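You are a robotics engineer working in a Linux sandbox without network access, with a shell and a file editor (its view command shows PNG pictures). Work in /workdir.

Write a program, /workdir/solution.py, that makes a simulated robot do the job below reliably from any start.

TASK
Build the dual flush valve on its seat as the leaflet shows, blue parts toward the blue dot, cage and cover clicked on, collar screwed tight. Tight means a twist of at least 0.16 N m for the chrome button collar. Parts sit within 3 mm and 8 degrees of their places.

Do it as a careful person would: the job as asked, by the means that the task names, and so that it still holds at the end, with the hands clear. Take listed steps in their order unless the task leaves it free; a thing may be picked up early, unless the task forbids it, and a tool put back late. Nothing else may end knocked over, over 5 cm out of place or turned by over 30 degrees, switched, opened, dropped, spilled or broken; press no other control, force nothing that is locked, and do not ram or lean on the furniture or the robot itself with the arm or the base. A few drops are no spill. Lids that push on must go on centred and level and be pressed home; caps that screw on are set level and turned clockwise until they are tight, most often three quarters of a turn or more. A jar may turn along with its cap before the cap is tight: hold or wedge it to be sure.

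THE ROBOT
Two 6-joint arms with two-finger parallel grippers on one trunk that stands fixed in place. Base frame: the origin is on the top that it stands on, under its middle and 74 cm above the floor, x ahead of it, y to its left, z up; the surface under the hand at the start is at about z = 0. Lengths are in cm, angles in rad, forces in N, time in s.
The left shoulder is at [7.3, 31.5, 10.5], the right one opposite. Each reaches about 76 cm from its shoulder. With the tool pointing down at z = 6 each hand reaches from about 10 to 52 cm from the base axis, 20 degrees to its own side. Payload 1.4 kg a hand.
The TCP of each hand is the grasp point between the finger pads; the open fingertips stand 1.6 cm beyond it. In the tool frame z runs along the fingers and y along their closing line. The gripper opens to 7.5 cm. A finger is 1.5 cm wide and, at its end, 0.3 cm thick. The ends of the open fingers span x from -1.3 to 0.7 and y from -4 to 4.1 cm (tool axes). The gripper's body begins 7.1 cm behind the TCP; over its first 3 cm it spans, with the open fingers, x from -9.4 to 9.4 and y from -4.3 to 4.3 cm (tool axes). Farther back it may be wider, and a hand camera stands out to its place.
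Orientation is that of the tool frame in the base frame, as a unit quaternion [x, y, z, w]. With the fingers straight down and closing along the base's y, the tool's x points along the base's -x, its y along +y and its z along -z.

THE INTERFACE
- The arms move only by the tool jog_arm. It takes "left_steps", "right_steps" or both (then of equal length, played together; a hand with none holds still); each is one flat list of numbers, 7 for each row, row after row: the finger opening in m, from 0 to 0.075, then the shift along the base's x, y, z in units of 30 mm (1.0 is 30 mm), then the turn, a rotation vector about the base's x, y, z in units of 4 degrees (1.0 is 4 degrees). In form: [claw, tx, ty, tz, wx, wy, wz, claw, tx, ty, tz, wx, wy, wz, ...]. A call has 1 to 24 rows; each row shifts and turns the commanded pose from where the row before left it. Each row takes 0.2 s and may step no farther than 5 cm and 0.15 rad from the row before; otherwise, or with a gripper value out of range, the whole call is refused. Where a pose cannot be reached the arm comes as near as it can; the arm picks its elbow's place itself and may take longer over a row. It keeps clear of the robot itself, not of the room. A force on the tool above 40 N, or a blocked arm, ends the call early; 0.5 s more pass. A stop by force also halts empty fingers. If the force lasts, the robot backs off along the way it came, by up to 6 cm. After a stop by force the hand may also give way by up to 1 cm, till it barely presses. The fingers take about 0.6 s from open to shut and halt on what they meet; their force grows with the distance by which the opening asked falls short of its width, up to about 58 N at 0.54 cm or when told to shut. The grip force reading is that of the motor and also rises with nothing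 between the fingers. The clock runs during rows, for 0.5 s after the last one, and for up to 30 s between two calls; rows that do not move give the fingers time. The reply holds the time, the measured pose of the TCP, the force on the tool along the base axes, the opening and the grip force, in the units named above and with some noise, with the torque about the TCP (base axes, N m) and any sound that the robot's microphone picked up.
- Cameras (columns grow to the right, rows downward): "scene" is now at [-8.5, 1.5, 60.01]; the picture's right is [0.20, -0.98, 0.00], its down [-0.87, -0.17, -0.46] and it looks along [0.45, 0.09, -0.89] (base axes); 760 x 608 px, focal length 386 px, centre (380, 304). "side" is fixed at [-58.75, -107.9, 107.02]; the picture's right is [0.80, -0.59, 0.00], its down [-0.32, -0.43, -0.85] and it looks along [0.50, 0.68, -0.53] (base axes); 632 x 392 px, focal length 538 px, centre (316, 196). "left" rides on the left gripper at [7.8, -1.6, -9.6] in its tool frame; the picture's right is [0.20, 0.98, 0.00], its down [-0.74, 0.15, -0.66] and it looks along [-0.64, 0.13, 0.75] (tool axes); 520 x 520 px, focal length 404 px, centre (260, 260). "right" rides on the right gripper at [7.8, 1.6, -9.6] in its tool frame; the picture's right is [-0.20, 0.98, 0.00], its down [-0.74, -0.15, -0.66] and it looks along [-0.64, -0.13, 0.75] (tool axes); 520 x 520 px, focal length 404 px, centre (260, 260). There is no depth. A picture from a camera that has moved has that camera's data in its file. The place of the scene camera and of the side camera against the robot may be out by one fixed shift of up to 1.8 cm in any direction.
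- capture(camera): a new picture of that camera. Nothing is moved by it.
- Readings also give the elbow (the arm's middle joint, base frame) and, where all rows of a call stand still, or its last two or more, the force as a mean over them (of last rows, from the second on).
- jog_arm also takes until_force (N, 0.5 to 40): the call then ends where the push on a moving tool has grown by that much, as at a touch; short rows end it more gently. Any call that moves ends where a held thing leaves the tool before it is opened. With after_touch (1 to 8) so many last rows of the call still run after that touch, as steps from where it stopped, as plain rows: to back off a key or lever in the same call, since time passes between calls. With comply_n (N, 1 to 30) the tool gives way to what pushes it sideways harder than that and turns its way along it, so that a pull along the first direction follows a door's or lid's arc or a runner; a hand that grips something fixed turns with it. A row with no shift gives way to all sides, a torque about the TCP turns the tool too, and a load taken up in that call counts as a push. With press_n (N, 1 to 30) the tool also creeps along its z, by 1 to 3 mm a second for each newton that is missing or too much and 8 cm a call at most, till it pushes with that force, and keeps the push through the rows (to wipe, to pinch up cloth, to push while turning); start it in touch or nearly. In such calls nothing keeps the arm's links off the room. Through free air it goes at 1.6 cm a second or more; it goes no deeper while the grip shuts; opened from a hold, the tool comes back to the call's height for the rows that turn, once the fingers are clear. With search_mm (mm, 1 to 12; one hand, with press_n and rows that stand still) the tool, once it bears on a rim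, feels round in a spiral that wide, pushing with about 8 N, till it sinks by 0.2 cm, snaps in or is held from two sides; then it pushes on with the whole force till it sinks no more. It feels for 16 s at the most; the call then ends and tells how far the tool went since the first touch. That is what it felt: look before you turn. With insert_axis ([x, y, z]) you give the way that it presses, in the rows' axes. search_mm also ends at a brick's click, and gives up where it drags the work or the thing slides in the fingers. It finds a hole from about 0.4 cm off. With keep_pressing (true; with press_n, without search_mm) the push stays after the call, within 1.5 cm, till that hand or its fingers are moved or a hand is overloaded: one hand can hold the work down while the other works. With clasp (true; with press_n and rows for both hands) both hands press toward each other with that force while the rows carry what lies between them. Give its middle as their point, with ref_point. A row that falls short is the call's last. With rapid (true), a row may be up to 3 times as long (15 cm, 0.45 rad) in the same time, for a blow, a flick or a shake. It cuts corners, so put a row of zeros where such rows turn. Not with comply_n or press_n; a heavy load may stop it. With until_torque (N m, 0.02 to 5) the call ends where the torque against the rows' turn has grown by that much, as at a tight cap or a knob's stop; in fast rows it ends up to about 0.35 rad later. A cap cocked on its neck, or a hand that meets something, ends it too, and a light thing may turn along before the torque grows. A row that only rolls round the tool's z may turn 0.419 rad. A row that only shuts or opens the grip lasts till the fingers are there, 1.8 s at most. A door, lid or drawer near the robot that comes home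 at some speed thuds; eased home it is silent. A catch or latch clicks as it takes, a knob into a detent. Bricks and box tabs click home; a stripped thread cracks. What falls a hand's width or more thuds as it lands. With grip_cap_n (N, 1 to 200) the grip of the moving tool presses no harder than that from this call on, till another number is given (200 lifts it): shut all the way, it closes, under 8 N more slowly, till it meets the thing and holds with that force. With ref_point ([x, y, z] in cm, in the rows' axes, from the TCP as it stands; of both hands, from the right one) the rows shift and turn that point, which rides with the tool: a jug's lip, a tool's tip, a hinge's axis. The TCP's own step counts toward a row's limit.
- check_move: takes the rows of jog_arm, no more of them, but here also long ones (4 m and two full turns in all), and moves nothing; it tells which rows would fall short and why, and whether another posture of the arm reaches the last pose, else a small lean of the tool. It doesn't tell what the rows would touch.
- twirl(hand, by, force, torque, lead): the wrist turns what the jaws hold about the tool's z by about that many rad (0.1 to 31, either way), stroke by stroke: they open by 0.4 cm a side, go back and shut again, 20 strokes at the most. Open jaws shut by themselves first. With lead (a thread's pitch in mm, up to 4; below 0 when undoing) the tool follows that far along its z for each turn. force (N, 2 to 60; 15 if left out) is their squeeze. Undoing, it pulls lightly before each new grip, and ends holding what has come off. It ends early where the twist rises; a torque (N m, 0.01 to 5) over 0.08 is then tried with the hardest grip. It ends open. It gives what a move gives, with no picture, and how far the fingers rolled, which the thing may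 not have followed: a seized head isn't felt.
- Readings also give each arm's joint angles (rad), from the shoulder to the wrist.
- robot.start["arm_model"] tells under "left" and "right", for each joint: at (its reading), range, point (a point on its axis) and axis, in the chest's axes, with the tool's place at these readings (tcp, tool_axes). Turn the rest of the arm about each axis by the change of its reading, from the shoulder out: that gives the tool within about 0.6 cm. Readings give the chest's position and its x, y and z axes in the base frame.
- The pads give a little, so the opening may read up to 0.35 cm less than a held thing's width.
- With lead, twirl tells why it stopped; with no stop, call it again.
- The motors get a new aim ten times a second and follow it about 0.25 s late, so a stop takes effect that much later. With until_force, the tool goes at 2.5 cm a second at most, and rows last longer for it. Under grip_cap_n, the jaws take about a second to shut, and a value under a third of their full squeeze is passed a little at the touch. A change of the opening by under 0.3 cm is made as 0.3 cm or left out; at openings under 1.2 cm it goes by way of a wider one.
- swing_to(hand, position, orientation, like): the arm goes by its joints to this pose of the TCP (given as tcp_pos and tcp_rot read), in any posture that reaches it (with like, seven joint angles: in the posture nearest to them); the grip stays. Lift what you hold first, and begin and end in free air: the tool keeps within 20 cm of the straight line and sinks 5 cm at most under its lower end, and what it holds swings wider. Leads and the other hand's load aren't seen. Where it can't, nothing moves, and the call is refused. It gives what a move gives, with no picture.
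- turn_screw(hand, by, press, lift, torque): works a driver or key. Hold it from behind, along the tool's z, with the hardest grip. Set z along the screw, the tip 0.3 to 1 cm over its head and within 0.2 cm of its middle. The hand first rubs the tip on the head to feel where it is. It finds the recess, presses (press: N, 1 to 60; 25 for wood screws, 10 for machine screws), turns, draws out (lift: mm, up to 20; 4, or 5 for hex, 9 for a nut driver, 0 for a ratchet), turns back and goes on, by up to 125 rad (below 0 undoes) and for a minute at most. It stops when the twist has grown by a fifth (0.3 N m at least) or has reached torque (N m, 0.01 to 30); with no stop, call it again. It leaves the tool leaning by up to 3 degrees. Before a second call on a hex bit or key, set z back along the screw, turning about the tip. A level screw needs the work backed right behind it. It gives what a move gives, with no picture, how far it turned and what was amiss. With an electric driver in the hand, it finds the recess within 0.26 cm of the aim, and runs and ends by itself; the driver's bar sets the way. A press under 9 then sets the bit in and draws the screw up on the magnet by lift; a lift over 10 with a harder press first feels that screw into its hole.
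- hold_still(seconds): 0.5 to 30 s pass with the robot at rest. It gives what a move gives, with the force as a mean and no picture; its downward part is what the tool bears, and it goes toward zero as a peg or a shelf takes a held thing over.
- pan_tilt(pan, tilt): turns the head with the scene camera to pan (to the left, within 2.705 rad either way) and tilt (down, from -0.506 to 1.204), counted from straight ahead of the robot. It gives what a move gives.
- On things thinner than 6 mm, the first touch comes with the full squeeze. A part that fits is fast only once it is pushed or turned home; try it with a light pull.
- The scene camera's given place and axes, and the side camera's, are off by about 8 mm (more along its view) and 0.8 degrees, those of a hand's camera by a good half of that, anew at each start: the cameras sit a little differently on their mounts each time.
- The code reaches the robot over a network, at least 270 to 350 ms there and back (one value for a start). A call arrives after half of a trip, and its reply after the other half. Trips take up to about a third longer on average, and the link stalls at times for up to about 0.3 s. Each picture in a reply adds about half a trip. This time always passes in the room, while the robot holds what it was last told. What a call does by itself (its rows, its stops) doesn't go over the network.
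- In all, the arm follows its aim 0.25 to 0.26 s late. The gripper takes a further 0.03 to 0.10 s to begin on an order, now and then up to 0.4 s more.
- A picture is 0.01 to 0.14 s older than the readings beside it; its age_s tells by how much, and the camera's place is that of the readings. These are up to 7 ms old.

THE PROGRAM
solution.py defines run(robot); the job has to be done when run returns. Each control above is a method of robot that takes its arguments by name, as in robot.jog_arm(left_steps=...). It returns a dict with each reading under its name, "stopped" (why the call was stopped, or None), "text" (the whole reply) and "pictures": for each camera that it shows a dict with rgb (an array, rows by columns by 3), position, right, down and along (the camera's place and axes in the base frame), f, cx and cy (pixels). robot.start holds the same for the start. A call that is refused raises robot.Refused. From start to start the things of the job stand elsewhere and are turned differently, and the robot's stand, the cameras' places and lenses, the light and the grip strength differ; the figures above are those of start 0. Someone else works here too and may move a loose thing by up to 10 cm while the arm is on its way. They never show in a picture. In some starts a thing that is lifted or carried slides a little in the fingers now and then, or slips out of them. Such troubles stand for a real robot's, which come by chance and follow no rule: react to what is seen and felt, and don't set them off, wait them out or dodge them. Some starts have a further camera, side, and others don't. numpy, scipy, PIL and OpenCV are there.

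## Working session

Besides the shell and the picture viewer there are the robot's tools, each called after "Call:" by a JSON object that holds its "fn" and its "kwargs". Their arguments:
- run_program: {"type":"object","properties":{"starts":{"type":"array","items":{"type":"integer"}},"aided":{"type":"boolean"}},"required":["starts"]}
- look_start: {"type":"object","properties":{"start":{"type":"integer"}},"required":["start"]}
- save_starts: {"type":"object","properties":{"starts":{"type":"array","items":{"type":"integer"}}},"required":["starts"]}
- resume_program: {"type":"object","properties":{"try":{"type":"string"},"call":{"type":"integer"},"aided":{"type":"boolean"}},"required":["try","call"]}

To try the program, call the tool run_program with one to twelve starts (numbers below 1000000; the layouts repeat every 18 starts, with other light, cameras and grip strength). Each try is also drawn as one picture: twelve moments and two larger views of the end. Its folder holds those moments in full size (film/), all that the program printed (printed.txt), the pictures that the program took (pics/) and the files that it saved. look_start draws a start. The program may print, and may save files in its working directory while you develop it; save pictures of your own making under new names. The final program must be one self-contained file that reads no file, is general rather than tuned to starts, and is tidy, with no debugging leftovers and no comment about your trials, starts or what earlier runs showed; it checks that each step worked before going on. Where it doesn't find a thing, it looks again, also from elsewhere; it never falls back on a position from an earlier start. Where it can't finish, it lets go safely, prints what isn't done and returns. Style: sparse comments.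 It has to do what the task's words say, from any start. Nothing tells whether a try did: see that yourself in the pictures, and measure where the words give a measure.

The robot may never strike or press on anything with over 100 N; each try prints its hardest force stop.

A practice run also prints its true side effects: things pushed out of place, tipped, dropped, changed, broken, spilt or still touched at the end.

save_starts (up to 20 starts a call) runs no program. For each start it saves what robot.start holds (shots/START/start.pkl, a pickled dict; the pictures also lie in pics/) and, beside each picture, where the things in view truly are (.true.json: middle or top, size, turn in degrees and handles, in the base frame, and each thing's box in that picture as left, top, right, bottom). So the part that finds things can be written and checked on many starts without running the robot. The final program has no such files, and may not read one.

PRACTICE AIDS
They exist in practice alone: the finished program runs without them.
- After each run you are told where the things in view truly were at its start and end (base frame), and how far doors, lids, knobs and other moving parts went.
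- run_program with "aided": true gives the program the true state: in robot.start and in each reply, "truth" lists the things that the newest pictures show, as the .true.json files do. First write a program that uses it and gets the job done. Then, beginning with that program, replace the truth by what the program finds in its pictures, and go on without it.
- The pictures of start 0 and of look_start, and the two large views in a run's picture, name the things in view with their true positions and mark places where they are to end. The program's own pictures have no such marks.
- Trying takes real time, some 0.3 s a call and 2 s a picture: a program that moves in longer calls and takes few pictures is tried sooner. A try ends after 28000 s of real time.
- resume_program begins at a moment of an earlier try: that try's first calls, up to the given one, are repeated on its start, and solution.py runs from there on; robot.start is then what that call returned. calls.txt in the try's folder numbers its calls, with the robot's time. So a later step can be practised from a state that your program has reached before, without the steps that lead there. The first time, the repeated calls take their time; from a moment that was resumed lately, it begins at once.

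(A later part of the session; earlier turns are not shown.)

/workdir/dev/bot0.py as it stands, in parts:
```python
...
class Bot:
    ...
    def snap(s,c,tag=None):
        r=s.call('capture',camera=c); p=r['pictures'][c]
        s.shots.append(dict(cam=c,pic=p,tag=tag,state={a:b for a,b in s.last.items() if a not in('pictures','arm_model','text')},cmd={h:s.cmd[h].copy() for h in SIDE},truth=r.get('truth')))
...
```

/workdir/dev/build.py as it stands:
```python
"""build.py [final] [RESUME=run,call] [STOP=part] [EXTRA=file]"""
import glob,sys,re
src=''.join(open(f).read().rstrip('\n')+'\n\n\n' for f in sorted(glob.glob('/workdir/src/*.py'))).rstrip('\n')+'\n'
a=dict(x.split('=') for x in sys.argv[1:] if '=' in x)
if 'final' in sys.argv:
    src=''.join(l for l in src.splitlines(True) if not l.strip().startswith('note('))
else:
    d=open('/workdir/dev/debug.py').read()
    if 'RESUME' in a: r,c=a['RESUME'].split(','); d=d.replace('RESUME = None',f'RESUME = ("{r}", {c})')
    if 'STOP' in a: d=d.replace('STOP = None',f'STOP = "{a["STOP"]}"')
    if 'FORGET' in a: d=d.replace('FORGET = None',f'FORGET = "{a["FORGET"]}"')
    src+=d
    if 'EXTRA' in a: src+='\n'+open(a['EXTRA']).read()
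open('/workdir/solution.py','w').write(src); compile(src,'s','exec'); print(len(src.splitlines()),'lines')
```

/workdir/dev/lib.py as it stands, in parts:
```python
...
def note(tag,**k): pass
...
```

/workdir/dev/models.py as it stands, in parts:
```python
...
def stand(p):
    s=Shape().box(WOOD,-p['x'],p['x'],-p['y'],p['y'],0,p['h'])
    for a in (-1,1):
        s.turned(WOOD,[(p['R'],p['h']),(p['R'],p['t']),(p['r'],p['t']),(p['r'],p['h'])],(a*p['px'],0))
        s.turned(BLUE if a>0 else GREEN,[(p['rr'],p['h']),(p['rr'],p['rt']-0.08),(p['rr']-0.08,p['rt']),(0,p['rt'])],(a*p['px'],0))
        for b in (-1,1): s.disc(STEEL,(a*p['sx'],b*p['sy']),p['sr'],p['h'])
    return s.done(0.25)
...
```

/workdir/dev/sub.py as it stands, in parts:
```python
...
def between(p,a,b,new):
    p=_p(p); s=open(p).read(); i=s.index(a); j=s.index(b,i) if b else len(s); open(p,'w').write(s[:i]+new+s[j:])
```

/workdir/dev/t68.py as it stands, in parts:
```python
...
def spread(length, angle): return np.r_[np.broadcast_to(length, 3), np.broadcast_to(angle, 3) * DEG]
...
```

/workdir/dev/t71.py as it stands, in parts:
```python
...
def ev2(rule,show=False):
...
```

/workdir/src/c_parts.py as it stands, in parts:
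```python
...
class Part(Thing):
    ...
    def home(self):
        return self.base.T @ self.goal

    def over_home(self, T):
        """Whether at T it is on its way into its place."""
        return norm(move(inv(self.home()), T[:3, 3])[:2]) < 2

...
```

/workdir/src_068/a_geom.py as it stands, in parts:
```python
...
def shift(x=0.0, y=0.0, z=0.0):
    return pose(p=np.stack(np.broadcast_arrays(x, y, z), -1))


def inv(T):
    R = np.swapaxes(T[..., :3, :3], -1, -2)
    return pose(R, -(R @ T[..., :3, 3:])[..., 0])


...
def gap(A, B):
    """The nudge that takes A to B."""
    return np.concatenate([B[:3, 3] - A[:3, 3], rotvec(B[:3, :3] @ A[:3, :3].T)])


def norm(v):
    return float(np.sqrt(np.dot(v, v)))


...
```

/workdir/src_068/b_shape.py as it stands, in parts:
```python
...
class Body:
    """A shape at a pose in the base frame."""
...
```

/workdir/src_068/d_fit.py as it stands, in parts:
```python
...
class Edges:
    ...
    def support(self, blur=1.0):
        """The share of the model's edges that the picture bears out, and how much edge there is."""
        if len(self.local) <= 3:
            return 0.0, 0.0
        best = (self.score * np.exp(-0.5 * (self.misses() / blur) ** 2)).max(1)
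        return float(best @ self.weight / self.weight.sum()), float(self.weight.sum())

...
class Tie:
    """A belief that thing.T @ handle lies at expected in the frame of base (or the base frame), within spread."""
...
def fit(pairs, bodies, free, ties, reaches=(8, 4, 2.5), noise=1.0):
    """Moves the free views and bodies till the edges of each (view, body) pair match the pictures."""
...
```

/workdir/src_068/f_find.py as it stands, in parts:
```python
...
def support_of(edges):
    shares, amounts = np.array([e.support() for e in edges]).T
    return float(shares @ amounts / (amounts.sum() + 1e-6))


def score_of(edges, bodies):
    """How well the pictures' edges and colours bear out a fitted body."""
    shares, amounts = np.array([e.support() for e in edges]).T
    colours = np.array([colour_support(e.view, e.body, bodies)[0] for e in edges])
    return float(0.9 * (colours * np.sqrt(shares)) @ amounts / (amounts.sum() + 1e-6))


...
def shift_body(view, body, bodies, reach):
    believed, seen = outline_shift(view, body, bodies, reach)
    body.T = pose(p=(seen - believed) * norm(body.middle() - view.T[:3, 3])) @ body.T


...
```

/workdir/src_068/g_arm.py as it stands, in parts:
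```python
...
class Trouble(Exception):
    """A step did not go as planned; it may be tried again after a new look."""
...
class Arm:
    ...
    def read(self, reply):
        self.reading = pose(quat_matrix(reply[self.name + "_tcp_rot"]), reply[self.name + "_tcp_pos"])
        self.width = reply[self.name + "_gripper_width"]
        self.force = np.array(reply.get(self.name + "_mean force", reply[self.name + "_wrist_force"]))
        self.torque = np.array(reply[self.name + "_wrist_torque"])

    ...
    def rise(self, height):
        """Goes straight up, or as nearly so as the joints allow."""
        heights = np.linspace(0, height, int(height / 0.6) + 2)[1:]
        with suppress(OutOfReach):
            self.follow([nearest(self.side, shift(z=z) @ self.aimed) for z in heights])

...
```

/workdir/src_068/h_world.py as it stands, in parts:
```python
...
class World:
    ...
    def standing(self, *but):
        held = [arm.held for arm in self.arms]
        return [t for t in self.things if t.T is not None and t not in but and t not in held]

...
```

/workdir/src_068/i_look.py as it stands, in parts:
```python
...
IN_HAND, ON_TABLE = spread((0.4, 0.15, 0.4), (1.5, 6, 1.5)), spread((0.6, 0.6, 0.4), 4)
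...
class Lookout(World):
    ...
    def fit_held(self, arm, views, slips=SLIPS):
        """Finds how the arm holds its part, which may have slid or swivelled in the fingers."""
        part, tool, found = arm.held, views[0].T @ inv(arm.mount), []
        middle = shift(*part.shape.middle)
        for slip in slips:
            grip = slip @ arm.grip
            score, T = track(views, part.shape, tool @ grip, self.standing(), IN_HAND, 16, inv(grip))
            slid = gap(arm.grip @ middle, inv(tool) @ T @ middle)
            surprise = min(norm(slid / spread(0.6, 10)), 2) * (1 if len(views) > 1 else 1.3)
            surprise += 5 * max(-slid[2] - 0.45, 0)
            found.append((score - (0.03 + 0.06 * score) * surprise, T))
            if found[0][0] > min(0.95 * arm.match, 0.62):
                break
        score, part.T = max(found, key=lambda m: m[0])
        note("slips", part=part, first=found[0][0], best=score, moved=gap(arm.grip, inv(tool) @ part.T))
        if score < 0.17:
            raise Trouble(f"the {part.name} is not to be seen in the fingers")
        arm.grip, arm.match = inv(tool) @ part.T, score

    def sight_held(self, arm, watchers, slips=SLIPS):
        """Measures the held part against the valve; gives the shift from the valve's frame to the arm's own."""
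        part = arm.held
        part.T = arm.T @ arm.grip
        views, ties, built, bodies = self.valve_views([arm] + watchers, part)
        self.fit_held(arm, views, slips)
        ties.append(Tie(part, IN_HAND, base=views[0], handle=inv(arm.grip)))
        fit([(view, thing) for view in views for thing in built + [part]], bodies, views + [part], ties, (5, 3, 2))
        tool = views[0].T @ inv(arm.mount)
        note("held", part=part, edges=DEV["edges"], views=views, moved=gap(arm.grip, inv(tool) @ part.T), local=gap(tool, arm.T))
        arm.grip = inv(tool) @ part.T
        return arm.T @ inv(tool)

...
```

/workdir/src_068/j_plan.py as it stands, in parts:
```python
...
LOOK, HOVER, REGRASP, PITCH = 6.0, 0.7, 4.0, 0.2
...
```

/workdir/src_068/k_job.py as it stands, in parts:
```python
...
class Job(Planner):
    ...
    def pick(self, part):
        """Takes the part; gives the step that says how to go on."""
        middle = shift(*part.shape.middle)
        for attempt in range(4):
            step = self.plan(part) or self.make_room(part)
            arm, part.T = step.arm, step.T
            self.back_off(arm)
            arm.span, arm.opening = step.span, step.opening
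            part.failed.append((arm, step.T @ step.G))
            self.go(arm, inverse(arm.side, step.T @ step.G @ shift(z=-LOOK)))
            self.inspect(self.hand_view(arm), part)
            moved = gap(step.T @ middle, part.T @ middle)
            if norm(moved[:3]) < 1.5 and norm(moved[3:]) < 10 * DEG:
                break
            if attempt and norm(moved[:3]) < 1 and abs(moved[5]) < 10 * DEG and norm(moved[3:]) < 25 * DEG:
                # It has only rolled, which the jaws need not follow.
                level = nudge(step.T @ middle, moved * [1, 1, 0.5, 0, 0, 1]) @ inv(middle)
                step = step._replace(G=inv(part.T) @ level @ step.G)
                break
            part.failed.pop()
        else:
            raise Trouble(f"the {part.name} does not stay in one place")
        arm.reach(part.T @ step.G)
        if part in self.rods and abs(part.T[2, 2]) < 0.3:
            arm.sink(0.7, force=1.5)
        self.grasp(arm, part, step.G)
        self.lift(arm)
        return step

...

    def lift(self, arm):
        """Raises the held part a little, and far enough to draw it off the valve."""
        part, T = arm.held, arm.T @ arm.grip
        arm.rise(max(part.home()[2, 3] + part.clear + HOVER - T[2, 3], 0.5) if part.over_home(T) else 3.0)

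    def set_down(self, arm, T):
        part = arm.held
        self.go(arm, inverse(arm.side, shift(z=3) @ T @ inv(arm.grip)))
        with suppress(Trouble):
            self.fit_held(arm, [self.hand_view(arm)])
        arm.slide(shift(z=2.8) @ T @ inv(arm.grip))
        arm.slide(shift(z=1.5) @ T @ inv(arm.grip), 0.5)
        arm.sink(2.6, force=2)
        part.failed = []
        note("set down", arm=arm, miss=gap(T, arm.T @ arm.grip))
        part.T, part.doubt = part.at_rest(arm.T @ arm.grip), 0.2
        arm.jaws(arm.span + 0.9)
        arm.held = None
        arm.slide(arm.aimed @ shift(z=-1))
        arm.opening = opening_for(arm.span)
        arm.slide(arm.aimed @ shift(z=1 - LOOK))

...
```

```bash
cd /workdir; cat > dev/t73.py <<'E'
exec(open('/workdir/dev/t71.py').read().split("if __name__=='__main__':\n  for col")[0])
def base(h,col,only=None):
    k=slice(None) if only is None else slice(0,1)
    score=0.9*(h[col][k]*h['sh'][k]**.5)@h['am'][k]/(h['am'][k].sum()+1e-6); slid=h['slid']
    s=min(norm(slid/spread(0.6,10)),2)*(1 if len(h['sh'][k])>1 else 1.3)+5*max(-slid[2]-0.45,0)
    return score-(0.03+0.06*score)*s, h['sh'][k]@h['am'][k]
def mk(col,p,only=None):
    return lambda rows: np.array([s*e**p for s,e in (base(h,col,only) for h in rows)])
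for col in ('col','col2'):
    for p in (0,0.3,0.5,0.7,1):
        print(col,p,ev2(mk(col,p))[::2],'one view',ev2(mk(col,p,1))[::2])
print(ev2(mk('col2',0.5),True)); print(ev2(mk('col2',0.5,1),True))
for col in ('col','col2'):
  for p in (0,0.5):
    n=bad=0
    for e in D:
        if e['b'] is None: continue
        t=base(e['a'][0],col); h=e['b'][0]; f=base(h,col)
        if norm(h['err'][:3])>0.25:
            n+=1
            if f[0]*f[1]**p>0.95*t[0]*t[1]**p or f[0]>0.62: bad+=1; print('  early',e['run'],e['call'],e['name'],np.round(f,2),np.round(t,2),h['err'][:3].round(2))
    print(col,p,bad,n)
for name in sorted({e['name'] for e in D}):
    print(name,*[np.percentile([base(e['a'][0],col)[0] for e in D if e['name']==name],[0,10,50,90]).round(2) for col in ('col','col2')])
E
python3 dev/t73.py
```

```text
col 0 ({'a': 2, 'b': 10}, array([-0.43, -0.25, -0.04,  0.04,  0.08,  0.17])) one view ({'a': 24, 'b': 47}, array([-0.72, -0.55, -0.34, -0.12, -0.04,  0.12]))
col 0.3 ({'a': 0, 'b': 6}, array([-0.27, -0.08,  0.06,  0.1 ,  0.13,  0.25])) one view ({'a': 16, 'b': 28}, array([-0.66, -0.48, -0.2 , -0.08,  0.  ,  0.21]))
col 0.5 ({'a': 0, 'b': 1}, array([-0.14,  0.06,  0.07,  0.12,  0.16,  0.29])) one view ({'a': 15, 'b': 24}, array([-0.62, -0.44, -0.17, -0.1 ,  0.03,  0.25]))
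col 0.7 ({'a': 0, 'b': 0}, array([0.01, 0.08, 0.12, 0.15, 0.19, 0.34])) one view ({'a': 14, 'b': 22}, array([-0.58, -0.39, -0.17, -0.1 ,  0.06,  0.3 ]))
col 1 ({'a': 0, 'b': 0}, array([0.04, 0.11, 0.15, 0.19, 0.23, 0.4 ])) one view ({'a': 10, 'b': 20}, array([-0.5 , -0.3 , -0.2 , -0.09,  0.09,  0.37]))
col2 0 ({'a': 0, 'b': 4}, array([-0.23,  0.  ,  0.03,  0.06,  0.09,  0.18])) one view ({'a': 20, 'b': 34}, array([-0.44, -0.27, -0.17, -0.07, -0.03,  0.14]))
col2 0.3 ({'a': 0, 'b': 1}, array([-0.02,  0.08,  0.08,  0.11,  0.14,  0.25])) one view ({'a': 16, 'b': 20}, array([-0.35, -0.17, -0.13, -0.07,  0.04,  0.22]))
col2 0.5 ({'a': 0, 'b': 0}, array([0.06, 0.09, 0.11, 0.13, 0.18, 0.3 ])) one view ({'a': 14, 'b': 17}, array([-0.28, -0.15, -0.12, -0.07,  0.06,  0.27]))
col2 0.7 ({'a': 0, 'b': 0}, array([0.06, 0.1 , 0.13, 0.15, 0.2 , 0.34])) one view ({'a': 13, 'b': 17}, array([-0.22, -0.17, -0.13, -0.04,  0.08,  0.31]))
col2 1 ({'a': 0, 'b': 0}, array([0.05, 0.11, 0.15, 0.19, 0.24, 0.4 ])) one view ({'a': 10, 'b': 16}, array([-0.26, -0.18, -0.16, -0.04,  0.11,  0.37]))
({'a': 0, 'b': 0}, {'a': 247, 'b': 186}, array([0.06, 0.09, 0.11, 0.13, 0.18, 0.3 ]))
a 068_start121 61 washer 1 pick 26 [-0.25  0.04  0.32] [-0. -2.  1.] sh [0.7  0.09] col [0.93 0.63] am [152.  55.] | true sh [0.63 0.56] col [0.91 0.76] am [148.  50.] slid [-0.03  0.02  0.14]
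b 068_start121 61 washer 1 pick 35 [-0.23  0.04  0.3 ] [-0. -2.  1.] sh [0.7  0.09] col [0.93 0.64] am [151.  54.] | true sh [0.66 0.55] col [0.91 0.76] am [148.  51.] slid [0.06 0.02 1.1 ]
b 068_start121 277 blue push rod 1 pick 27 [-0.39 -0.1   0.75] [-1.  2.  0.] sh [0.68 0.  ] col [0.67 0.11] am [35. 24.] | true sh [0.61 0.7 ] col [0.6 0.6] am [44. 17.] slid [0.89 0.01 1.54]
b 068_start119 339 blue push rod 1 pick 32 [0.14 0.02 0.12] [ 1. -8. -0.] sh [0.65 0.18] col [0.71 0.26] am [38. 21.] | true sh [0.7  0.36] col [0.66 0.29] am [36. 16.] slid [ 0.83 -0.01  1.88]
a 068_start113 343 green push rod 1 pick 6 [-0.27  0.06  0.4 ] [ 0.  4. -0.] sh [0.79 0.  ] col [0.93 0.35] am [39. 18.] | true sh [0.8  0.69] col [0.92 0.62] am [59. 17.] slid [ 0.44 -0.01 -0.76]
b 067_start99 309 blue push rod 1 pick 27 [-0.45 -0.09  0.71] [-1.  4.  0.] sh [0.8  0.01] col [0.87 0.11] am [38. 24.] | true sh [0.76 0.55] col [0.8 0.5] am [45. 16.] slid [0.64 0.03 1.15]
a 067_start105 55 washer 1 pick 20 [-0.2   0.04  0.28] [-1. -2.  1.] sh [0.75 0.11] col [0.98 0.61] am [160.  49.] | true sh [0.71 0.52] col [0.96 0.76] am [149.  45.] slid [0.01 0.03 0.1 ]
b 067_start105 55 washer 1 pick 35 [-0.2   0.04  0.29] [-1. -2.  1.] sh [0.75 0.1 ] col [0.98 0.6 ] am [160.  51.] | true sh [0.69 0.53] col [0.96 0.76] am [151.  46.] slid [0.07 0.03 0.81]
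a 067_start103 262 blue push rod 1 pick 15 [-0.37 -0.09  0.63] [-1.  4.  0.] sh [0.68 0.  ] col [0.65 0.11] am [36. 23.] | true sh [0.61 0.53] col [0.59 0.51] am [43. 17.] slid [ 0.1   0.01 -0.04]
b 067_start103 262 blue push rod 1 pick 27 [-0.38 -0.09  0.63] [-1.  4.  0.] sh [0.67 0.  ] col [0.65 0.11] am [36. 23.] | true sh [0.6  0.53] col [0.59 0.51] am [43. 17.] slid [0.83 0.01 1.5 ]
b 067_start103 446 blue button 1 pick 7 [-1.82 -0.06 -2.03] [ 1. 20.  1.] sh [0.67 0.19] col [0.96 0.86] am [30. 13.] | true sh [0.45 0.61] col [0.52 0.66] am [65. 35.] slid [ 0.7  -0.02  2.23]
a 060_start5094 63 washer 1 pick 17 [-0.27  0.08  0.36] [-0. -3. -0.] sh [0.67 0.08] col [0.96 0.65] am [148.  50.] | true sh [0.56 0.36] col [0.94 0.78] am [146.  47.] slid [-0.09  0.03  0.15]
b 060_start5094 63 washer 1 pick 20 [-0.25  0.08  0.33] [-0. -2. -0.] sh [0.67 0.1 ] col [0.96 0.66] am [150.  48.] | true sh [0.58 0.68] col [0.94 0.82] am [144.  47.] slid [0.01 0.   0.69]
a 060_start5094 303 green push rod 1 pick 12 [ 0.12 -0.02  0.15] [-1. -7.  0.] sh [0.67 0.32] col [0.92 0.51] am [54. 24.] | true sh [0.71 0.58] col [0.89 0.62] am [47. 20.] slid [ 0.37  0.02 -0.42]
b 060_start5066 299 green push rod 1 pick 23 [ 0.16 -0.02  0.02] [-1. -7.  0.] sh [0.71 0.52] col [0.93 0.6 ] am [56. 19.] | true sh [0.81 0.73] col [0.9  0.65] am [45. 16.] slid [0.92 0.02 1.32]
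b 068_start120 304 green push rod 1 pick 28 [-0.58 -0.13  0.84] [-1. 10.  1.] sh [0.85 0.01] col [0.93 0.13] am [35. 30.] | true sh [0.78 0.8 ] col [0.88 0.8 ] am [43. 17.] slid [0.75 0.   1.18]
b 068_start120 457 blue button 1 pick 7 [-2.13 -0.03 -1.75] [-1. 19.  1.] sh [0.68 0.07] col [0.95 0.75] am [25. 16.] | true sh [0.4  0.54] col [0.47 0.6 ] am [74. 42.] slid [ 0.76 -0.01  1.93]
a 068_start116 62 washer 1 pick 15 [-0.24  0.05  0.31] [-1. -3.  0.] sh [0.68 0.08] col [0.98 0.6 ] am [156.  51.] | true sh [0.64 0.6 ] col [0.97 0.73] am [150.  46.] slid [0.03 0.03 0.03]
b 068_start116 62 washer 1 pick 35 [-0.24  0.05  0.3 ] [-1. -3.  0.] sh [0.68 0.07] col [0.98 0.6 ] am [156.  50.] | true sh [0.64 0.59] col [0.97 0.73] am [152.  46.] slid [0.02 0.03 1.58]
a 068_start112 55 washer 1 pick 18 [-0.17  0.04  0.22] [-1. -2. -0.] sh [0.73 0.08] col [0.98 0.69] am [152.  49.] | true sh [0.72 0.23] col [0.98 0.75] am [150.  46.] slid [0.01 0.04 0.21]
a 068_start112 271 blue push rod 1 pick 15 [-0.49  0.11  0.81] [ 0.  3. -0.] sh [0.6 0. ] col [0.79 0.11] am [36. 18.] | true sh [0.6  0.59] col [0.69 0.55] am [56. 14.] slid [ 0.34 -0.01 -0.61]
a 068_start112 299 green push rod 1 pick 6 [-0.43  0.09  0.72] [ 0.  2. -0.] sh [0.75 0.02] col [0.75 0.15] am [35. 18.] | true sh [0.77 0.78] col [0.68 0.81] am [49. 15.] slid [ 0.4  -0.02 -0.56]
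b 068_start110 481 blue button 1 pick 7 [-1.68  0.31 -1.52] [-1. 12. -0.] sh [0.53 0.08] col [0.87 0.37] am [23. 17.] | true sh [0.37 0.57] col [0.46 0.58] am [56. 26.] slid [ 0.7  -0.01  1.62]
a 067_start98 60 washer 1 pick 10 [-0.23  0.05  0.31] [-1. -3.  0.] sh [0.7  0.12] col [0.96 0.63] am [154.  52.] | true sh [0.63 0.72] col [0.94 0.75] am [149.  47.] slid [ 0.04 -0.    0.07]
b 067_start98 60 washer 1 pick 33 [-0.25  0.05  0.33] [-1. -3.  0.] sh [0.7 0.1] col [0.96 0.62] am [154.  52.] | true sh [0.61 0.7 ] col [0.94 0.75] am [152.  48.] slid [ 0.05 -0.01  1.68]
a 067_start104 54 washer 1 pick 17 [-0.21  0.02  0.26] [-0. -2.  1.] sh [0.73 0.1 ] col [0.95 0.68] am [150.  52.] | true sh [0.61 0.59] col [0.92 0.82] am [153.  49.] slid [-0.04  0.02  0.12]
b 067_start104 54 washer 1 pick 35 [-0.23  0.03  0.29] [-0. -2.  1.] sh [0.74 0.09] col [0.95 0.67] am [152.  52.] | true sh [0.62 0.58] col [0.92 0.82] am [153.  48.] slid [0.19 0.03 1.5 ]
b 067_start100 265 blue push rod 1 pick 27 [-0.49 -0.12  0.86] [-0.  3.  1.] sh [0.67 0.  ] col [0.66 0.11] am [35. 30.] | true sh [0.66 0.58] col [0.57 0.44] am [39. 17.] slid [0.73 0.   1.35]
a 060_start5065 58 washer 1 pick 18 [-0.16  0.04  0.24] [-0. -2.  0.] sh [0.71 0.11] col [0.98 0.67] am [161.  55.] | true sh [0.67 0.53] col [0.97 0.77] am [162.  48.] slid [-0.03  0.03  0.15]
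a 060_start5020 55 washer 1 pick 20 [-0.18  0.05  0.27] [ 0. -1.  1.] sh [0.76 0.1 ] col [0.97 0.72] am [156.  56.] | true sh [0.65 0.51] col [0.95 0.82] am [154.  54.] slid [-0.05  0.02  0.13]
b 060_start5020 55 washer 1 pick 26 [-0.17  0.05  0.26] [ 0. -1.  1.] sh [0.77 0.1 ] col [0.97 0.73] am [155.  56.] | true sh [0.68 0.53] col [0.95 0.82] am [154.  53.] slid [0.11 0.01 0.71]
({'a': 14, 'b': 17}, {'a': 247, 'b': 186}, array([-0.28, -0.15, -0.12, -0.07,  0.06,  0.27]))
col 0 0 150
col 0.5 0 150
col2 0 0 150
col2 0.5 0 150
blue button [0.18 0.28 0.4  0.6 ] [0.18 0.37 0.5  0.63]
blue float [0.13 0.31 0.41 0.51] [0.14 0.38 0.48 0.57]
blue push rod [0.35 0.36 0.44 0.52] [0.39 0.41 0.49 0.57]
cage [0.49 0.5  0.52 0.57] [0.55 0.55 0.57 0.62]
collar [0.52 0.54 0.56 0.58] [0.52 0.54 0.56 0.58]
cover [0.53 0.54 0.57 0.63] [0.53 0.54 0.57 0.63]
green button [0.21 0.3  0.49 0.59] [0.24 0.45 0.58 0.64]
green float [0.45 0.52 0.55 0.64] [0.53 0.59 0.63 0.68]
green push rod [0.46 0.47 0.61 0.65] [0.49 0.52 0.66 0.73]
lift tube [0.48 0.49 0.53 0.56] [0.48 0.49 0.53 0.56]
washer [0.58 0.6  0.62 0.66] [0.58 0.6  0.62 0.66]
```

```bash
cd /workdir; kill -- -$(cat /tmp/bash_jobs.1000/013fe4ba7dcf/pid); grep -n "track(" src/*.py | cut -c1-170; cat src/g_arm.py; cat src/h_world.py
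```

```text
src/f_find.py:156:def track(views, shape, T, bodies, give, reach, handle=None):
src/i_look.py:91:                found.append(track([view], thing.shape, T, bodies, give, 3) if view.arm else streak(view, thing, T))
src/i_look.py:215:            score, T = track([view], self.stand.shape, self.stand.T, others, spread((1, 1, 0.4), (1, 1, 4)), 30)
src/i_look.py:233:                found += [track([view], part.shape, T @ pose(rz(roll * DEG)), bodies, ON_TABLE, 25) for roll in rolls]
src/i_look.py:305:            score, T = track(views, part.shape, tool @ grip, self.standing(), IN_HAND, 16, inv(grip))
src/k_job.py:60:                    score, T = track([view], thing.shape, thing.T, self.standing(thing), ON_TABLE, 25)
src/k_job.py:85:        score, part.T = track([view], part.shape, giver.T @ giver.grip, self.standing(), spread(0.8, 5), 40)
# ---------------------------------------------------------------- moving an arm

# The joints' friction, as half their dead band in rad, and their stiffness in N m / rad.
PLAY = np.array([6.5, 11, 10, 9, 8, 6]) / 1e3
STIFFNESS = np.array([80, 90, 85, 9, 10, 10])
GEARING = np.array([1, 1, 1.009, 1, 1, 1])


class Trouble(Exception):
    """A step did not go as planned; it may be tried again after a new look."""


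class OutOfReach(Trouble):
    """The arm went as far as its joints let it."""


MISHAPS = (Trouble, ArithmeticError, LookupError, ValueError)


class Listener:
    """The robot, with a count of the catches that it has heard snap shut and not pop open again."""

    def __init__(self, robot):
        self.robot, self.start, self.clicks = robot, robot.start, 0

    def __getattr__(self, name):
        def call(**arguments):
            try:
                reply = getattr(self.robot, name)(**arguments)
            except self.robot.Refused as refusal:
                raise Trouble(f"the robot refused {name} ({refusal})") from None
            heard = "".join(reply["text"].split("heard:")[1:])
            self.clicks += heard.count("snap") - heard.count("pop")
            return reply
        return call


def windup(side, q, force):
    """How far the soft joints must be commanded past q for the tool to push down with force."""
    T, points, axes = chain(side, q)
    lever = T[..., None, :3, 3] - points
    return -force * np.cross(axes, lever)[..., 2] / 100 / STIFFNESS


def may_press(side, q, force):
    """Whether the command for such a push stays near enough to the tool for the robot not to call the arm blocked."""
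    wound = q + windup(side, q, force)
    beyond = np.linalg.norm((forward(side, wound) - forward(side, q))[..., :3, 3], axis=-1)
    return (beyond < 14.3) & (margin(wound) > 0.06)


class Arm:
    """One arm. Its poses and joint angles are the true ones, as far as the calibration tells them."""

    def __init__(self, robot, name):
        self.robot, self.name, self.side = robot, name, SIDE[name]
        self.zero_error, self.footing = 1.7 * (1 - GEARING), np.eye(4)
        self.read(robot.start)
        self.aim, self.target, self.opening = self.reading, self.q, min(self.width, 7.5)
        self.given_mount = inv(self.reading) @ View(robot.start["pictures"][name]).T
        self.mount = self.given_mount
        self.held = self.grip = None
        self.span, self.squeeze, self.match, self.biases = 0.0, 200, 1.0, []

    def read(self, reply):
        self.reading = pose(quat_matrix(reply[self.name + "_tcp_rot"]), reply[self.name + "_tcp_pos"])
        self.width = reply[self.name + "_gripper_width"]
        self.force = np.array(reply.get(self.name + "_mean force", reply[self.name + "_wrist_force"]))
        self.torque = np.array(reply[self.name + "_wrist_torque"])

    def true_pose(self, motors):
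        return self.footing @ forward(self.side, motors * GEARING + self.zero_error)

    def motors(self, q):
        return (inverse(self.side, inv(self.footing) @ forward(self.side, q)) - self.zero_error) / GEARING

    @property
    def q(self):
        return inverse(self.side, self.T)

    @property
    def T(self):
        return self.true_pose(inverse(self.side, self.reading))

    @property
    def aimed(self):
        return forward(self.side, self.target)

    def touches(self):
        return self.force[2] > 5.5

    def fingers(self):
        return Body(jaws_shape(round(self.width, 1)), self.T)

    def picture(self):
        view = View(self.robot.capture(camera=self.name)["pictures"][self.name], self.T @ self.mount, *self.biases[:1])
        view.arm, view.joints = self, inverse(self.side, self.reading)
        view.screens = [(self.fingers().shape, inv(self.mount))]
        view.size[1] *= 0.82
        if view.T[2, 2] < -0.45 or not self.biases:
            self.biases.append(view.bias)
        view.bias = self.biases[-1]
        return view

    def jog(self, steps, **modes):
        rows = np.concatenate([np.r_[self.opening / 100, d[:3] / 3, d[3:] / (4 * DEG)] for d in steps])
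        reply = self.robot.jog_arm(**{self.name + "_steps": rows.tolist()}, grip_cap_n=self.squeeze, **modes)
        self.read(reply)
        stopped = reply["stopped"] or ("out of reach" if "out of reach" in reply["text"] else "")
        if self.held and self.opening == 0 and ("left the tool" in stopped or self.width < max(self.span - 0.7, 0.25)):
            self.held.lose((self.T @ self.grip @ shift(*self.held.shape.middle))[:3, 3], fell=True)
            stopped, self.held = f"the {self.held.name} slipped out", None
        if stopped and not ("search_mm" in modes and self.held):
            self.aim, self.target = self.reading, self.q
            kind = OutOfReach if stopped == "out of reach" else Trouble
            raise kind(f"the {self.name} arm stopped short ({stopped})")

    def play(self, poses):
        """Commands the poses, one to a row."""
        steps, at = [], self.aim
        for T in poses:
            d = gap(at, T)
            n = int(max(norm(d[:3]) / 4.8, norm(d[3:]) / 0.145)) + 1
            steps, at = steps + [d / n] * n, T
        for k in range(0, len(steps), 24):
            self.jog(steps[k:k + 24])
        self.aim = at

    def follow(self, path, free=False, force=0.0):
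        """Runs through joint angles, each joint led by its friction; in free air the lag that is left is learnt."""
        path = np.asarray(path)
        lead = PLAY * np.clip(np.diff(np.vstack([self.target, path]), axis=0) / 3e-4, -1, 1)
        commands = self.motors(path) + lead + windup(self.side, path, force)
        self.play(forward(self.side, np.vstack([commands, commands[-1]])))
        self.target = path[-1]
        if free and not self.touches():
            miss, travel = self.q - path[-1], path[-1] - path[max(len(path) - 5, 0)]
            share = 1.0 if np.abs(miss).max() > 0.03 else 0.45 * (travel * lead[-1] > 0.009 * PLAY)
            self.aim = forward(self.side, commands[-1] + share * miss)

    def swing(self, corners):
        """Moves through free air, straight in joint angles from corner to corner."""
        path = []
        for a, b in zip([self.target] + list(corners), corners):
            T = forward(self.side, np.linspace(a, b, 9))
            moves = np.array([gap(A, B) for A, B in zip(T, T[1:])])
            length, turn = np.linalg.norm(moves.reshape(-1, 2, 3), axis=2).sum(0)
            t = np.linspace(0, 1, int(max(length / 3, turn / 0.1, np.abs(b - a).max() / 0.1)) + 3)[1:, None]
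            path += list(a + (b - a) * (t - 0.6 * np.sin(2 * PI * t) / (2 * PI)))
        self.follow(path, free=True)

    def slide(self, T, pace=1.0, free=False):
        """Moves the tool straight to T, by pace at each row."""
        d = gap(self.aimed, T)
        n = int(max(norm(d[:3]), 20 * norm(d[3:])) / pace) + 1
        path = inverse(self.side, np.array([nudge(self.aimed, d * t) for t in np.linspace(0, 1, n + 1)[1:]]))
        if margin(path).min() < min(0.04, margin(self.target)):
            raise Trouble(f"the {self.name} arm cannot reach that far")
        self.follow(path, free)

    def run_in(self, T, approach):
        """Runs up to T from the offset approach, so that every joint arrives in motion and its lag is learnt."""
        q = inverse(self.side, T)
        if margin(q) < 0.04:
            raise Trouble(f"the {self.name} arm cannot reach that far")
        run_up = q - inverse(self.side, pose(p=approach) @ T)
        run_up = np.where(run_up < -1e-6, -1, 1) * np.maximum(np.abs(run_up), 0.012)
        self.follow(np.clip(q - np.outer((1, 1, 1 / 2, 1 / 6, 0), run_up), LOW + 0.02, HIGH - 0.02), free=True)

    def rise(self, height):
        """Goes straight up, or as nearly so as the joints allow."""
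        heights = np.linspace(0, height, int(height / 0.6) + 2)[1:]
        with suppress(OutOfReach):
            self.follow([nearest(self.side, shift(z=z) @ self.aimed) for z in heights])

    def reach(self, T):
        """Runs the open fingers in to T along their own direction; on if they end too shallow, again if too deep."""
        early = 0.0
        for _ in range(4):
            self.slide(T @ shift(z=-3.2), 1.2, free=True)
            self.run_in(T @ shift(z=-2.4), -0.8 * T[:3, 2])
            self.slide(T @ shift(z=-early), 0.4)
            for _ in range(3):
                short = gap(self.T, T)[:3]
                if 0.14 < short @ T[:3, 2] < 1.5 and not self.touches():
                    self.slide(pose(p=0.8 * short) @ self.aimed, 0.3)
            miss = gap(T, self.T)[:3] @ T[:3, :3]
            note("reach", arm=self, miss=gap(T, self.T), crept=gap(T, self.aimed)[:3].round(2))
            if norm(miss / (0.3, 0.4, 0.16)) < 1 or self.touches():
                break
            early = max(early + miss[2], 0) + 0.1
        if norm(miss) > 0.6:
            self.slide(self.aimed @ shift(z=-3), free=True)
            raise Trouble(f"the {self.name} hand was held up on its way in")

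    def settle(self, T, within, approach):
        """Brings the held part to T precisely; if it meets something, backs off and gives False."""
        for attempt in range(12):
            self.run_in(T @ inv(self.grip), approach)
            note("settle", arm=self, q=((self.q - self.target) * 1e3).round(1), miss=gap(T, self.T @ self.grip))
            if self.touches():
                self.rise(1.5)
                return False
            if self.held.misses_by(self.T @ self.grip, T) < within * (0.85 + 0.04 * attempt):
                break
        return True

    def sink(self, depth, down=-UP, force=3, **modes):
        """Lets the tool creep down by depth, or till it bears on something with force; gives how far it went."""
        start, gone = self.reading, 0.0
        while gone < depth - 0.2:
            rows = int(np.clip((depth - gone) / 0.31 + 0.9, 2, 24))
            self.jog(np.zeros((rows, 6)), press_n=force, insert_axis=list(down), **modes)
            before, gone = gone, gap(start, self.reading)[:3] @ down
            note("sink", arm=self, rows=rows, gone=round(float(gone), 2), miss=gap(start, self.reading))
            if modes or gone - before < 0.2 * (rows - 1.3):
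                break
        self.target = self.q
        wound = forward(self.side, self.target + windup(self.side, self.target, np.clip(self.force[2] - 1.3, 0, 8)))
        self.aim = pose(p=gap(start, self.reading)[:3] + UP * gap(self.aimed, wound)[2]) @ self.aim
        return gone

    def press(self, force):
        """Pushes straight down about this hard where the tool stands; 0 ends the push."""
        start = inverse(self.side, self.aim)
        wound = windup(self.side, self.target, force)
        end = self.motors(self.target) + wound + PLAY * np.clip(wound / PLAY, -1, 1)
        path = np.linspace(start, end, int(np.abs(end - start).max() / 0.02) + 2)[1:]
        self.play(forward(self.side, np.vstack([path, end, end])))

    def jaws(self, opening, squeeze=200):
        self.opening, self.squeeze = float(np.clip(opening, 0, 7.5)), squeeze
        self.play([self.aim] * 2)
# ---------------------------------------------------------------- keeping clear

POST = np.vstack([beads((0, 0, -1), (0, 0, 3), 5.5, 2), beads((0, 0, 7), (-14, 0, 45), 3.0, 10),
                  beads((-14, 0, 50), (-9, 0, 59), 7.0, 2)])
POSTURES = np.array([(0.0, 1.2, 1.4), (-0.25, 1.5, 1.2), (-0.9, 2.1, 1.0)])


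def base_balls(side):
    return np.vstack([beads((6, -30 * side, 1), (6, -30 * side, 9), 4.6, 3),
                      beads((6, -37 * side, -3), (6, -23 * side, -3), 4.6, 6)])


def guard_balls(side):
    """The room around an arm's foot that the robot keeps its hands out of."""
    return np.vstack([beads((6, -30 * side, 1), (6, -30 * side, 10.3), 6.9, 4),
                      beads((6, -37.7 * side, 3), (6, -22.3 * side, 3), 4.7, 7)])


def ball_gaps(balls, others):
    """The least distance from each set of balls (... x n x 4) to the others."""
    a, b = balls[..., :3], others[:, :3]
    d = np.sqrt(np.maximum((a * a).sum(-1)[..., None] + (b * b).sum(-1) - 2 * a @ b.T, 0))
    return (d - balls[..., 3:] - others[:, 3]).min((-1, -2))


def robot_balls(arm, q, width=None):
    """Balls that fill the arm, the gripper's body and, more roughly, the fingers."""
    width = arm.width if width is None else width
    fingers = [beads((x, s * (width / 2 + 0.5), z), (-1, s * (width / 2 + 0.8), -4), 1.1, 4)
               for s in (-1, 1) for x, z in ((0, 0.8), (-5, -4))]
    hand = carry_balls(forward(arm.side, q), np.vstack([palm_balls(arm.side, width)] + fingers))
    return np.concatenate([arm_balls(arm.side, q), hand], -2)


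class World:
    """The arms and the things on the table, and the room between them."""

    def __init__(self, robot, things):
        self.robot, self.things = Listener(robot), things
        self.arms = [Arm(self.robot, name) for name in SIDE]

    def other(self, arm):
        return self.arms[arm is self.arms[0]]

    def standing(self, *but):
        held = [arm.held for arm in self.arms]
        return [t for t in self.things if t.T is not None and t not in but and t not in held]

    def gaps(self, balls, but=()):
        """The least distance from each set of balls to the table and to the things on it."""
        flat = balls.reshape(-1, 4)
        d = flat[:, 2] - flat[:, 3]
        for thing in self.standing(*but):
            reach = thing.shape.radius + thing.doubt + 2.5 + flat[:, 3]
            k = np.flatnonzero(((flat[:, :3] - thing.middle()) ** 2).sum(1) < reach ** 2)
            if len(k):
                local = move(inv(thing.T), flat[k, :3])
                d[k] = np.minimum(d[k], thing.shape.distance(local) - flat[k, 3] - thing.doubt)
        return d.reshape(balls.shape[:-1]).min(-1)

    def room(self, arm, q, width, but=(), other=False):
        """How much room the arm has at joint angles q (n x 6); its bulky parts count as larger than they are."""
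        bulk = robot_balls(arm, q, width)
        fingers = carry_balls(forward(arm.side, q), finger_balls(width))
        room = self.gaps(np.concatenate([bulk[:, 2:-16] + [0, 0, 0, 0.4], fingers], 1), but)
        room = np.minimum(room, ball_gaps(bulk, np.vstack([POST, guard_balls(-arm.side)])) - 1.0)
        room = np.minimum(room, ball_gaps(bulk[:, 14:], guard_balls(arm.side)))
        upper = bulk[:, None, :7, :3] - bulk[:, 19:, None, :3]
        room = np.minimum(room, (np.linalg.norm(upper, axis=-1) - bulk[:, 19:, None, 3]).min((1, 2)) - 5.0)
        if other:
            other = self.other(arm)
            room = np.minimum(room, ball_gaps(bulk, robot_balls(other, other.q)) - 3.0)
        return room

    def back_off(self, arm, least=0.0):
        """Raises the empty hand till its fingers have room, however they open or shut."""
        heights = least + np.arange(0, 9, 0.4)
        fingers = np.vstack([finger_balls(width) for width in np.linspace(0, 7.5, 9)])
        height = heights[np.minimum(self.gaps(carry_balls(shift(z=heights) @ arm.aimed, fingers)), 1.2).argmax()]
        if height > 0:
            arm.rise(height)

    def route(self, arm, goal, detours=150, high=9.0):
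        """Corners of a way in joint angles to goal that keeps clear, and high between its ends, or None."""
        start, load = arm.target, None
        width = arm.width if arm.held else arm.opening
        if arm.held:
            points = arm.held.shape.points
            points = move(arm.grip, points[::len(points) // 50 + 1])
            load = np.c_[points, np.full(len(points), 0.2)]

        def survey(q):
            T = forward(arm.side, q)
            room = np.minimum(self.room(arm, q, width, other=True), 30 * margin(q))
            if load is not None:
                balls = carry_balls(T, load)
                room = np.minimum(room, np.minimum(self.gaps(balls), ball_gaps(balls, POST)))
            return T[:, :3, 3], room

        ends, end_room = survey(np.array([start, goal]))
        known = {}

        def clear(a, b):
            key = a.tobytes() + b.tobytes()
            if key not in known:
                at, room = survey(np.linspace(a, b, int(np.abs(b - a).max() / 0.05) + 3))
                away = at[:, None] - ends
                need = np.minimum((end_room - 0.15 + 0.2 * np.linalg.norm(away, axis=2)).min(1), 1.5)
                floor = (ends[:, 2] - 1 + 0.4 * np.maximum(np.linalg.norm(away[..., :2], axis=2) - 4, 0)).min(1)
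                known[key] = (room >= need).all() and (at[:, 2] >= np.minimum(floor, high + 1.6)).all()
            return known[key]

        def lifted(q):
            return [q] + [q + share * np.r_[0, posture - q[1:4], 0, 0]
                          for posture in POSTURES for share in (0.3, 0.6, 1)]

        def length(way):
            return sum(np.abs(b - a).max() + 0.3 * norm(b - a) + 0.3 for a, b in zip(way, way[1:]))

        ways = [[start] + [q for q in (a, b) if q is not start and q is not goal] + [goal]
                for a in lifted(start) for b in lifted(goal)]
        random = np.random.default_rng(0)
        for _ in range(detours):
            middle = start + random.random() * (goal - start) + random.normal(0, 0.35, 6) - [0, 0.3, 0.1, 0.1, 0, 0]
            if margin(middle) > 0.1:
                ways += [[start, middle, goal], [start, lifted(start)[1], middle, lifted(goal)[1], goal]]
        for way in sorted(ways, key=length):
            if all(clear(a, b) for a, b in zip(way, way[1:])):
                return way[1:]
        return self.route(arm, goal, detours, 0.0) if high and detours else None

    def go(self, arm, goal, meet=False):
        """Takes the arm to the joint angles goal; the other one makes way if need be, unless they are to meet."""
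        alone, together = (self.room(arm, goal[None], arm.opening, other=other)[0] for other in (False, True))
        way = self.route(arm, goal, 0) if together > min(1.5, alone) - 1e-6 else None
        if way is None:
            if not meet:
                self.park(self.other(arm))
            way = self.route(arm, goal)
        if way is None:
            raise Trouble(f"no clear way for the {arm.name} arm")
        arm.swing(way)

    def park(self, arm, heading=100):
        goal = np.r_[-heading * DEG, POSTURES[0], PI / 2, 0]
        if np.abs(goal - arm.target).max() > 0.05:
            way = self.route(arm, goal)
            if way is None:
                raise Trouble(f"no clear way to park the {arm.name} arm")
            arm.swing(way)
```

```bash
cd /workdir/dev; cat > e24.py <<'E'
from sub import *
between('f','def track(views, shape, T, bodies, give, reach, handle=None):','def support_of(edges):','''def snap(views, shape, T, bodies, give, reach, handle=None):
    """Fits a shape that lies within about give of T to the pictures; gives its edges in them."""
    body = Body(shape, T)
    tie = Tie(body, give, handle=handle)
    shift_body(views[0], body, bodies + [body], reach)
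    return fit([(view, body) for view in views], bodies + [body], [body], [tie], (min(reach, 9), 5, 2.5))


def track(view, shape, T, bodies, give, reach):
    """The pose near T that fits the picture best, after its score."""
    edges = snap([view], shape, T, bodies, give, reach)
    return score_of(edges, bodies), edges[0].body.T


''')
E
cat sub.py; grep -n "track(" ../dev/*.py | grep -v "^../dev/[te][0-9]" | head
```

```text
import glob
def _p(p): return glob.glob(f'/workdir/src/{p}_*.py')[0] if len(p)==1 else '/workdir/'+p
def sub(p,a,b):
    p=_p(p); s=open(p).read(); assert s.count(a)==1,(p,s.count(a),a); open(p,'w').write(s.replace(a,b))
def between(p,a,b,new):
    p=_p(p); s=open(p).read(); i=s.index(a); j=s.index(b,i) if b else len(s); open(p,'w').write(s[:i]+new+s[j:])
```

```bash
cd /workdir/dev; cat >> e24.py <<'E'
sub('i','track([view], thing.shape, T, bodies, give, 3)','track(view, thing.shape, T, bodies, give, 3)')
sub('i','track([view], self.stand.shape,','track(view, self.stand.shape,')
sub('i','[track([view], part.shape, T @','[track(view, part.shape, T @')
sub('k','track([view], thing.shape,','track(view, thing.shape,')
sub('k','track([view], part.shape,','track(view, part.shape,')
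between('i','''        middle = shift(*part.shape.middle)
        for slip in slips:''','    def sight_held(','''        middle, bodies = shift(*part.shape.middle), self.standing()
        for slip in slips:
            grip = slip @ arm.grip
            edges = snap(views, part.shape, tool @ grip, bodies, IN_HAND, 16, inv(grip))
            score, T = score_of(edges, bodies), edges[0].body.T
            slid = gap(arm.grip @ middle, inv(tool) @ T @ middle)
            surprise = min(norm(slid / spread(0.6, 10)), 2) * (1 if len(views) > 1 else 1.3)
            surprise += 5 * max(-slid[2] - 0.45, 0)
            found.append((score - (0.03 + 0.06 * score) * surprise, sum(np.prod(e.support()) for e in edges), T))
            if found[0][0] > min(0.95 * arm.match, 0.62):
                break
        # Poses that hide most of the part score well too easily, so the amount of edge borne out counts as well.
        score, _, part.T = max(found, key=lambda m: m[0] * m[1])
        note("slips", part=part, first=found[0][0], best=score, moved=gap(arm.grip, inv(tool) @ part.T))
        if max(m[0] for m in found) < 0.17:
            raise Trouble(f"the {part.name} is not to be seen in the fingers")
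        arm.grip, arm.match = inv(tool) @ part.T, score

''')
between('k','    def lift(self, arm):','    def set_down(','''    def lift(self, arm, spare=0.0):
        """Raises the held part a little, and far enough to draw it off the valve."""
        part, T = arm.held, arm.T @ arm.grip
        arm.rise(spare + (max(part.home()[2, 3] + part.clear + HOVER - T[2, 3], 0.5) if part.over_home(T) else 3.0))

''')
sub('k','''                        self.lift(arm)
                        self.put_away''','''                        self.lift(arm, spare=2.5)
                        self.put_away''')
E
python3 e24.py; cd ..; python3 dev/build.py; python3 dev/lint.py; grep -n "track\b\|snap" dev/debug.py dev/lib.py | head; cat dev/t65.py | head -30
```

```text
2900 lines
unused var checkpoint tag
unused import os
long lines Counter({150: 8, 120: 3, 125: 2, 130: 2, 140: 1})
['# log(R/G), log(G/B) and log brightness of each material in a picture balanced on the table', 'GUIDED = 1.2  # this far into its fit, a part finds its way by itself', "# The joints' friction, as half their dead band in rad, and their stiffness in N m / rad.", '# Poses that hide most of the part score well too easily, so the amount of edge borne out counts as well.', '# It has only rolled, which the jaws need not follow.', "# A lone button leans over its twin's place, so the twin comes in aslant and nudges it upright.", '# A finger now bears on the twin, and would twist it in opening.', '# ================================================================ development only']
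['note("result", part=self, off=off)', 'note("reach", arm=self, miss=gap(T, self.T), crept=gap(T, self.aimed)[:3].round(2))', 'note("settle", arm=self, q=((self.q - self.target) * 1e3).round(1), miss=gap(T, self.T @ self.grip))', 'note("sink", arm=self, rows=rows, gone=round(float(gone), 2), miss=gap(start, self.reading))', 'note("search", low={t.name: round(float(scores.get(t, 0)), 2) for t in things if scores.get(t, 0) < sure})', 'note("calibrated", doubts=doubts, x=x, misfit=misfit(x), shots=shots, sightings=sightings)', 'note("inspect", part=part, score=score, T=T, view=view, bodies=bodies)', 'note("valve view", scores=[round(m[0], 2) for m in found], moved=gap(given, view.T))', 'note("slips", part=part, first=found[0][0], best=score, moved=gap(arm.grip, inv(tool) @ part.T))', 'note("held", part=part, edges=DEV["edges"], views=views, moved=gap(arm.grip, inv(tool) @ part.T), local=gap(tool, arm.T))', 'note("placed", part=part, edges=edges, views=views, found=found)', 'note("stray", part=part, found=found, views=views, bodies=bodies)', 'note("plan", part=part, cost=(takes[a, g], homes[a, g]), G=G[g], arm=self.arms[a])', 'note("plan", part=part, cost=(takes[a, g], onward[a, g]), G=G[g], arm=self.arms[a], chain=poses[chain_of])', 'note("plan", part=part, cost=(len(steps), widths[g]), G=G[g], arm=self.arms[a], release="RESCUE")', 'note("gripped", arm=arm)', 'note("inspect", part=part, score=score, T=part.T, view=view, bodies=self.standing(), was=giver.T @ giver.grip)', 'note("set down", arm=arm, miss=gap(T, arm.T @ arm.grip))', 'note("hover", part=part, off=gap(goal, part.T))', 'note("turn", arm=arm, turned=round(turned / DEG), miss=gap(arm.aimed, arm.T))', 'note("pressed", arm=arm, force=force, miss=gap(arm.aimed, arm.T))', 'note("sunk", arm=arm, height=round(float(height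), 2), release=float(release), askew=round(askew, 2))', 'note("eased", arm=arm, miss=gap(arm.aimed, arm.T))', 'note("tapped", arm=arm, miss=gap(tool, arm.T))', 'print(f"While freeing the {arm.name} hand: {mishap}")', 'note("trouble", what=mishap)', 'print(f"Trying again: {mishap}")', 'note("trouble", what=mishap)', 'note("begin", job=job, part=part)', 'print("The valve is built" + (", but a catch may be open." if job.robot.clicks < job.catches() else "."))', 'print(f"Stopped: {trouble}. Not fitted: {\', \'.join(p.name for p in job.parts if not p.fitted) or \'nothing\'}.")', 'print(f"Stopped: {trouble}.")', 'DEV = dict(n=0, calls=0, log=open("log.txt", "w"), t0=time.time(), job=None, truth={})', 'print(f"[{DEV[\'calls\']}]", *a, file=DEV["log"], flush=True)', 'def note(tag, **k):', 'say("=====", name, f"{time.time() - DEV[\'t0\']:.0f}s")', 'robot.start = pickle.load(open(f"/workdir/runs/{RESUME[0]}/start.pkl", "rb"))', 'pickle.dump(robot.start, open("start.pkl", "wb"))', 'states = pickle.load(open(f"/workdir/runs/{RESUME[0]}/states.pkl", "rb"))', 's, args = pickle.loads(pickle.load(open(f"/workdir/runs/{RESUME[0]}/looks.pkl", "rb"))[RESUME[1], "sight_placed"])', 'print(traceback.format_exc().splitlines()[-1])', 'say("end", f"{time.time() - DEV[\'t0\']:.0f}s")', 'pickle.dump(DEV.get("states", {}), open("states.pkl", "wb"))', 'pickle.dump(DEV.get("jogs", []), open("jogs.pkl", "wb"))', 'pickle.dump(DEV.get("looks", {}), open("looks.pkl", "wb"))']
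import glob,re,os
import numpy as np
for d in sorted(glob.glob('/workdir/runs/0[4-9]*')):
    if not os.path.exists(d+'/looks.pkl') or os.path.basename(d)<'046': continue
    L=open(d+'/log.txt').read().split('\n')
    for i,l in enumerate(L):
        m=re.match(r'\[(\d+)\] SLIP (.*) (-?[\d.]+) -> (-?[\d.]+) \[(.*)mm (.*)deg\]',l)
        if not m: continue
        t=np.array(m[5].split(),float); r=np.array(m[6].split(),float)
        if np.linalg.norm(t)>4 or np.linalg.norm(r)>7:
            nxt=L[i+1]; own=re.search(r'own (.*) base',nxt)
            later=[x for x in L[i+2:i+40] if 'SLIP '+m[2] in x or 'TROUBLE' in x]
            print(os.path.basename(d),m[1],m[2],m[3],m[4],m[5],'|',m[6],'|',own[1] if own else '-', '|',later[0][:70] if later else '')
```

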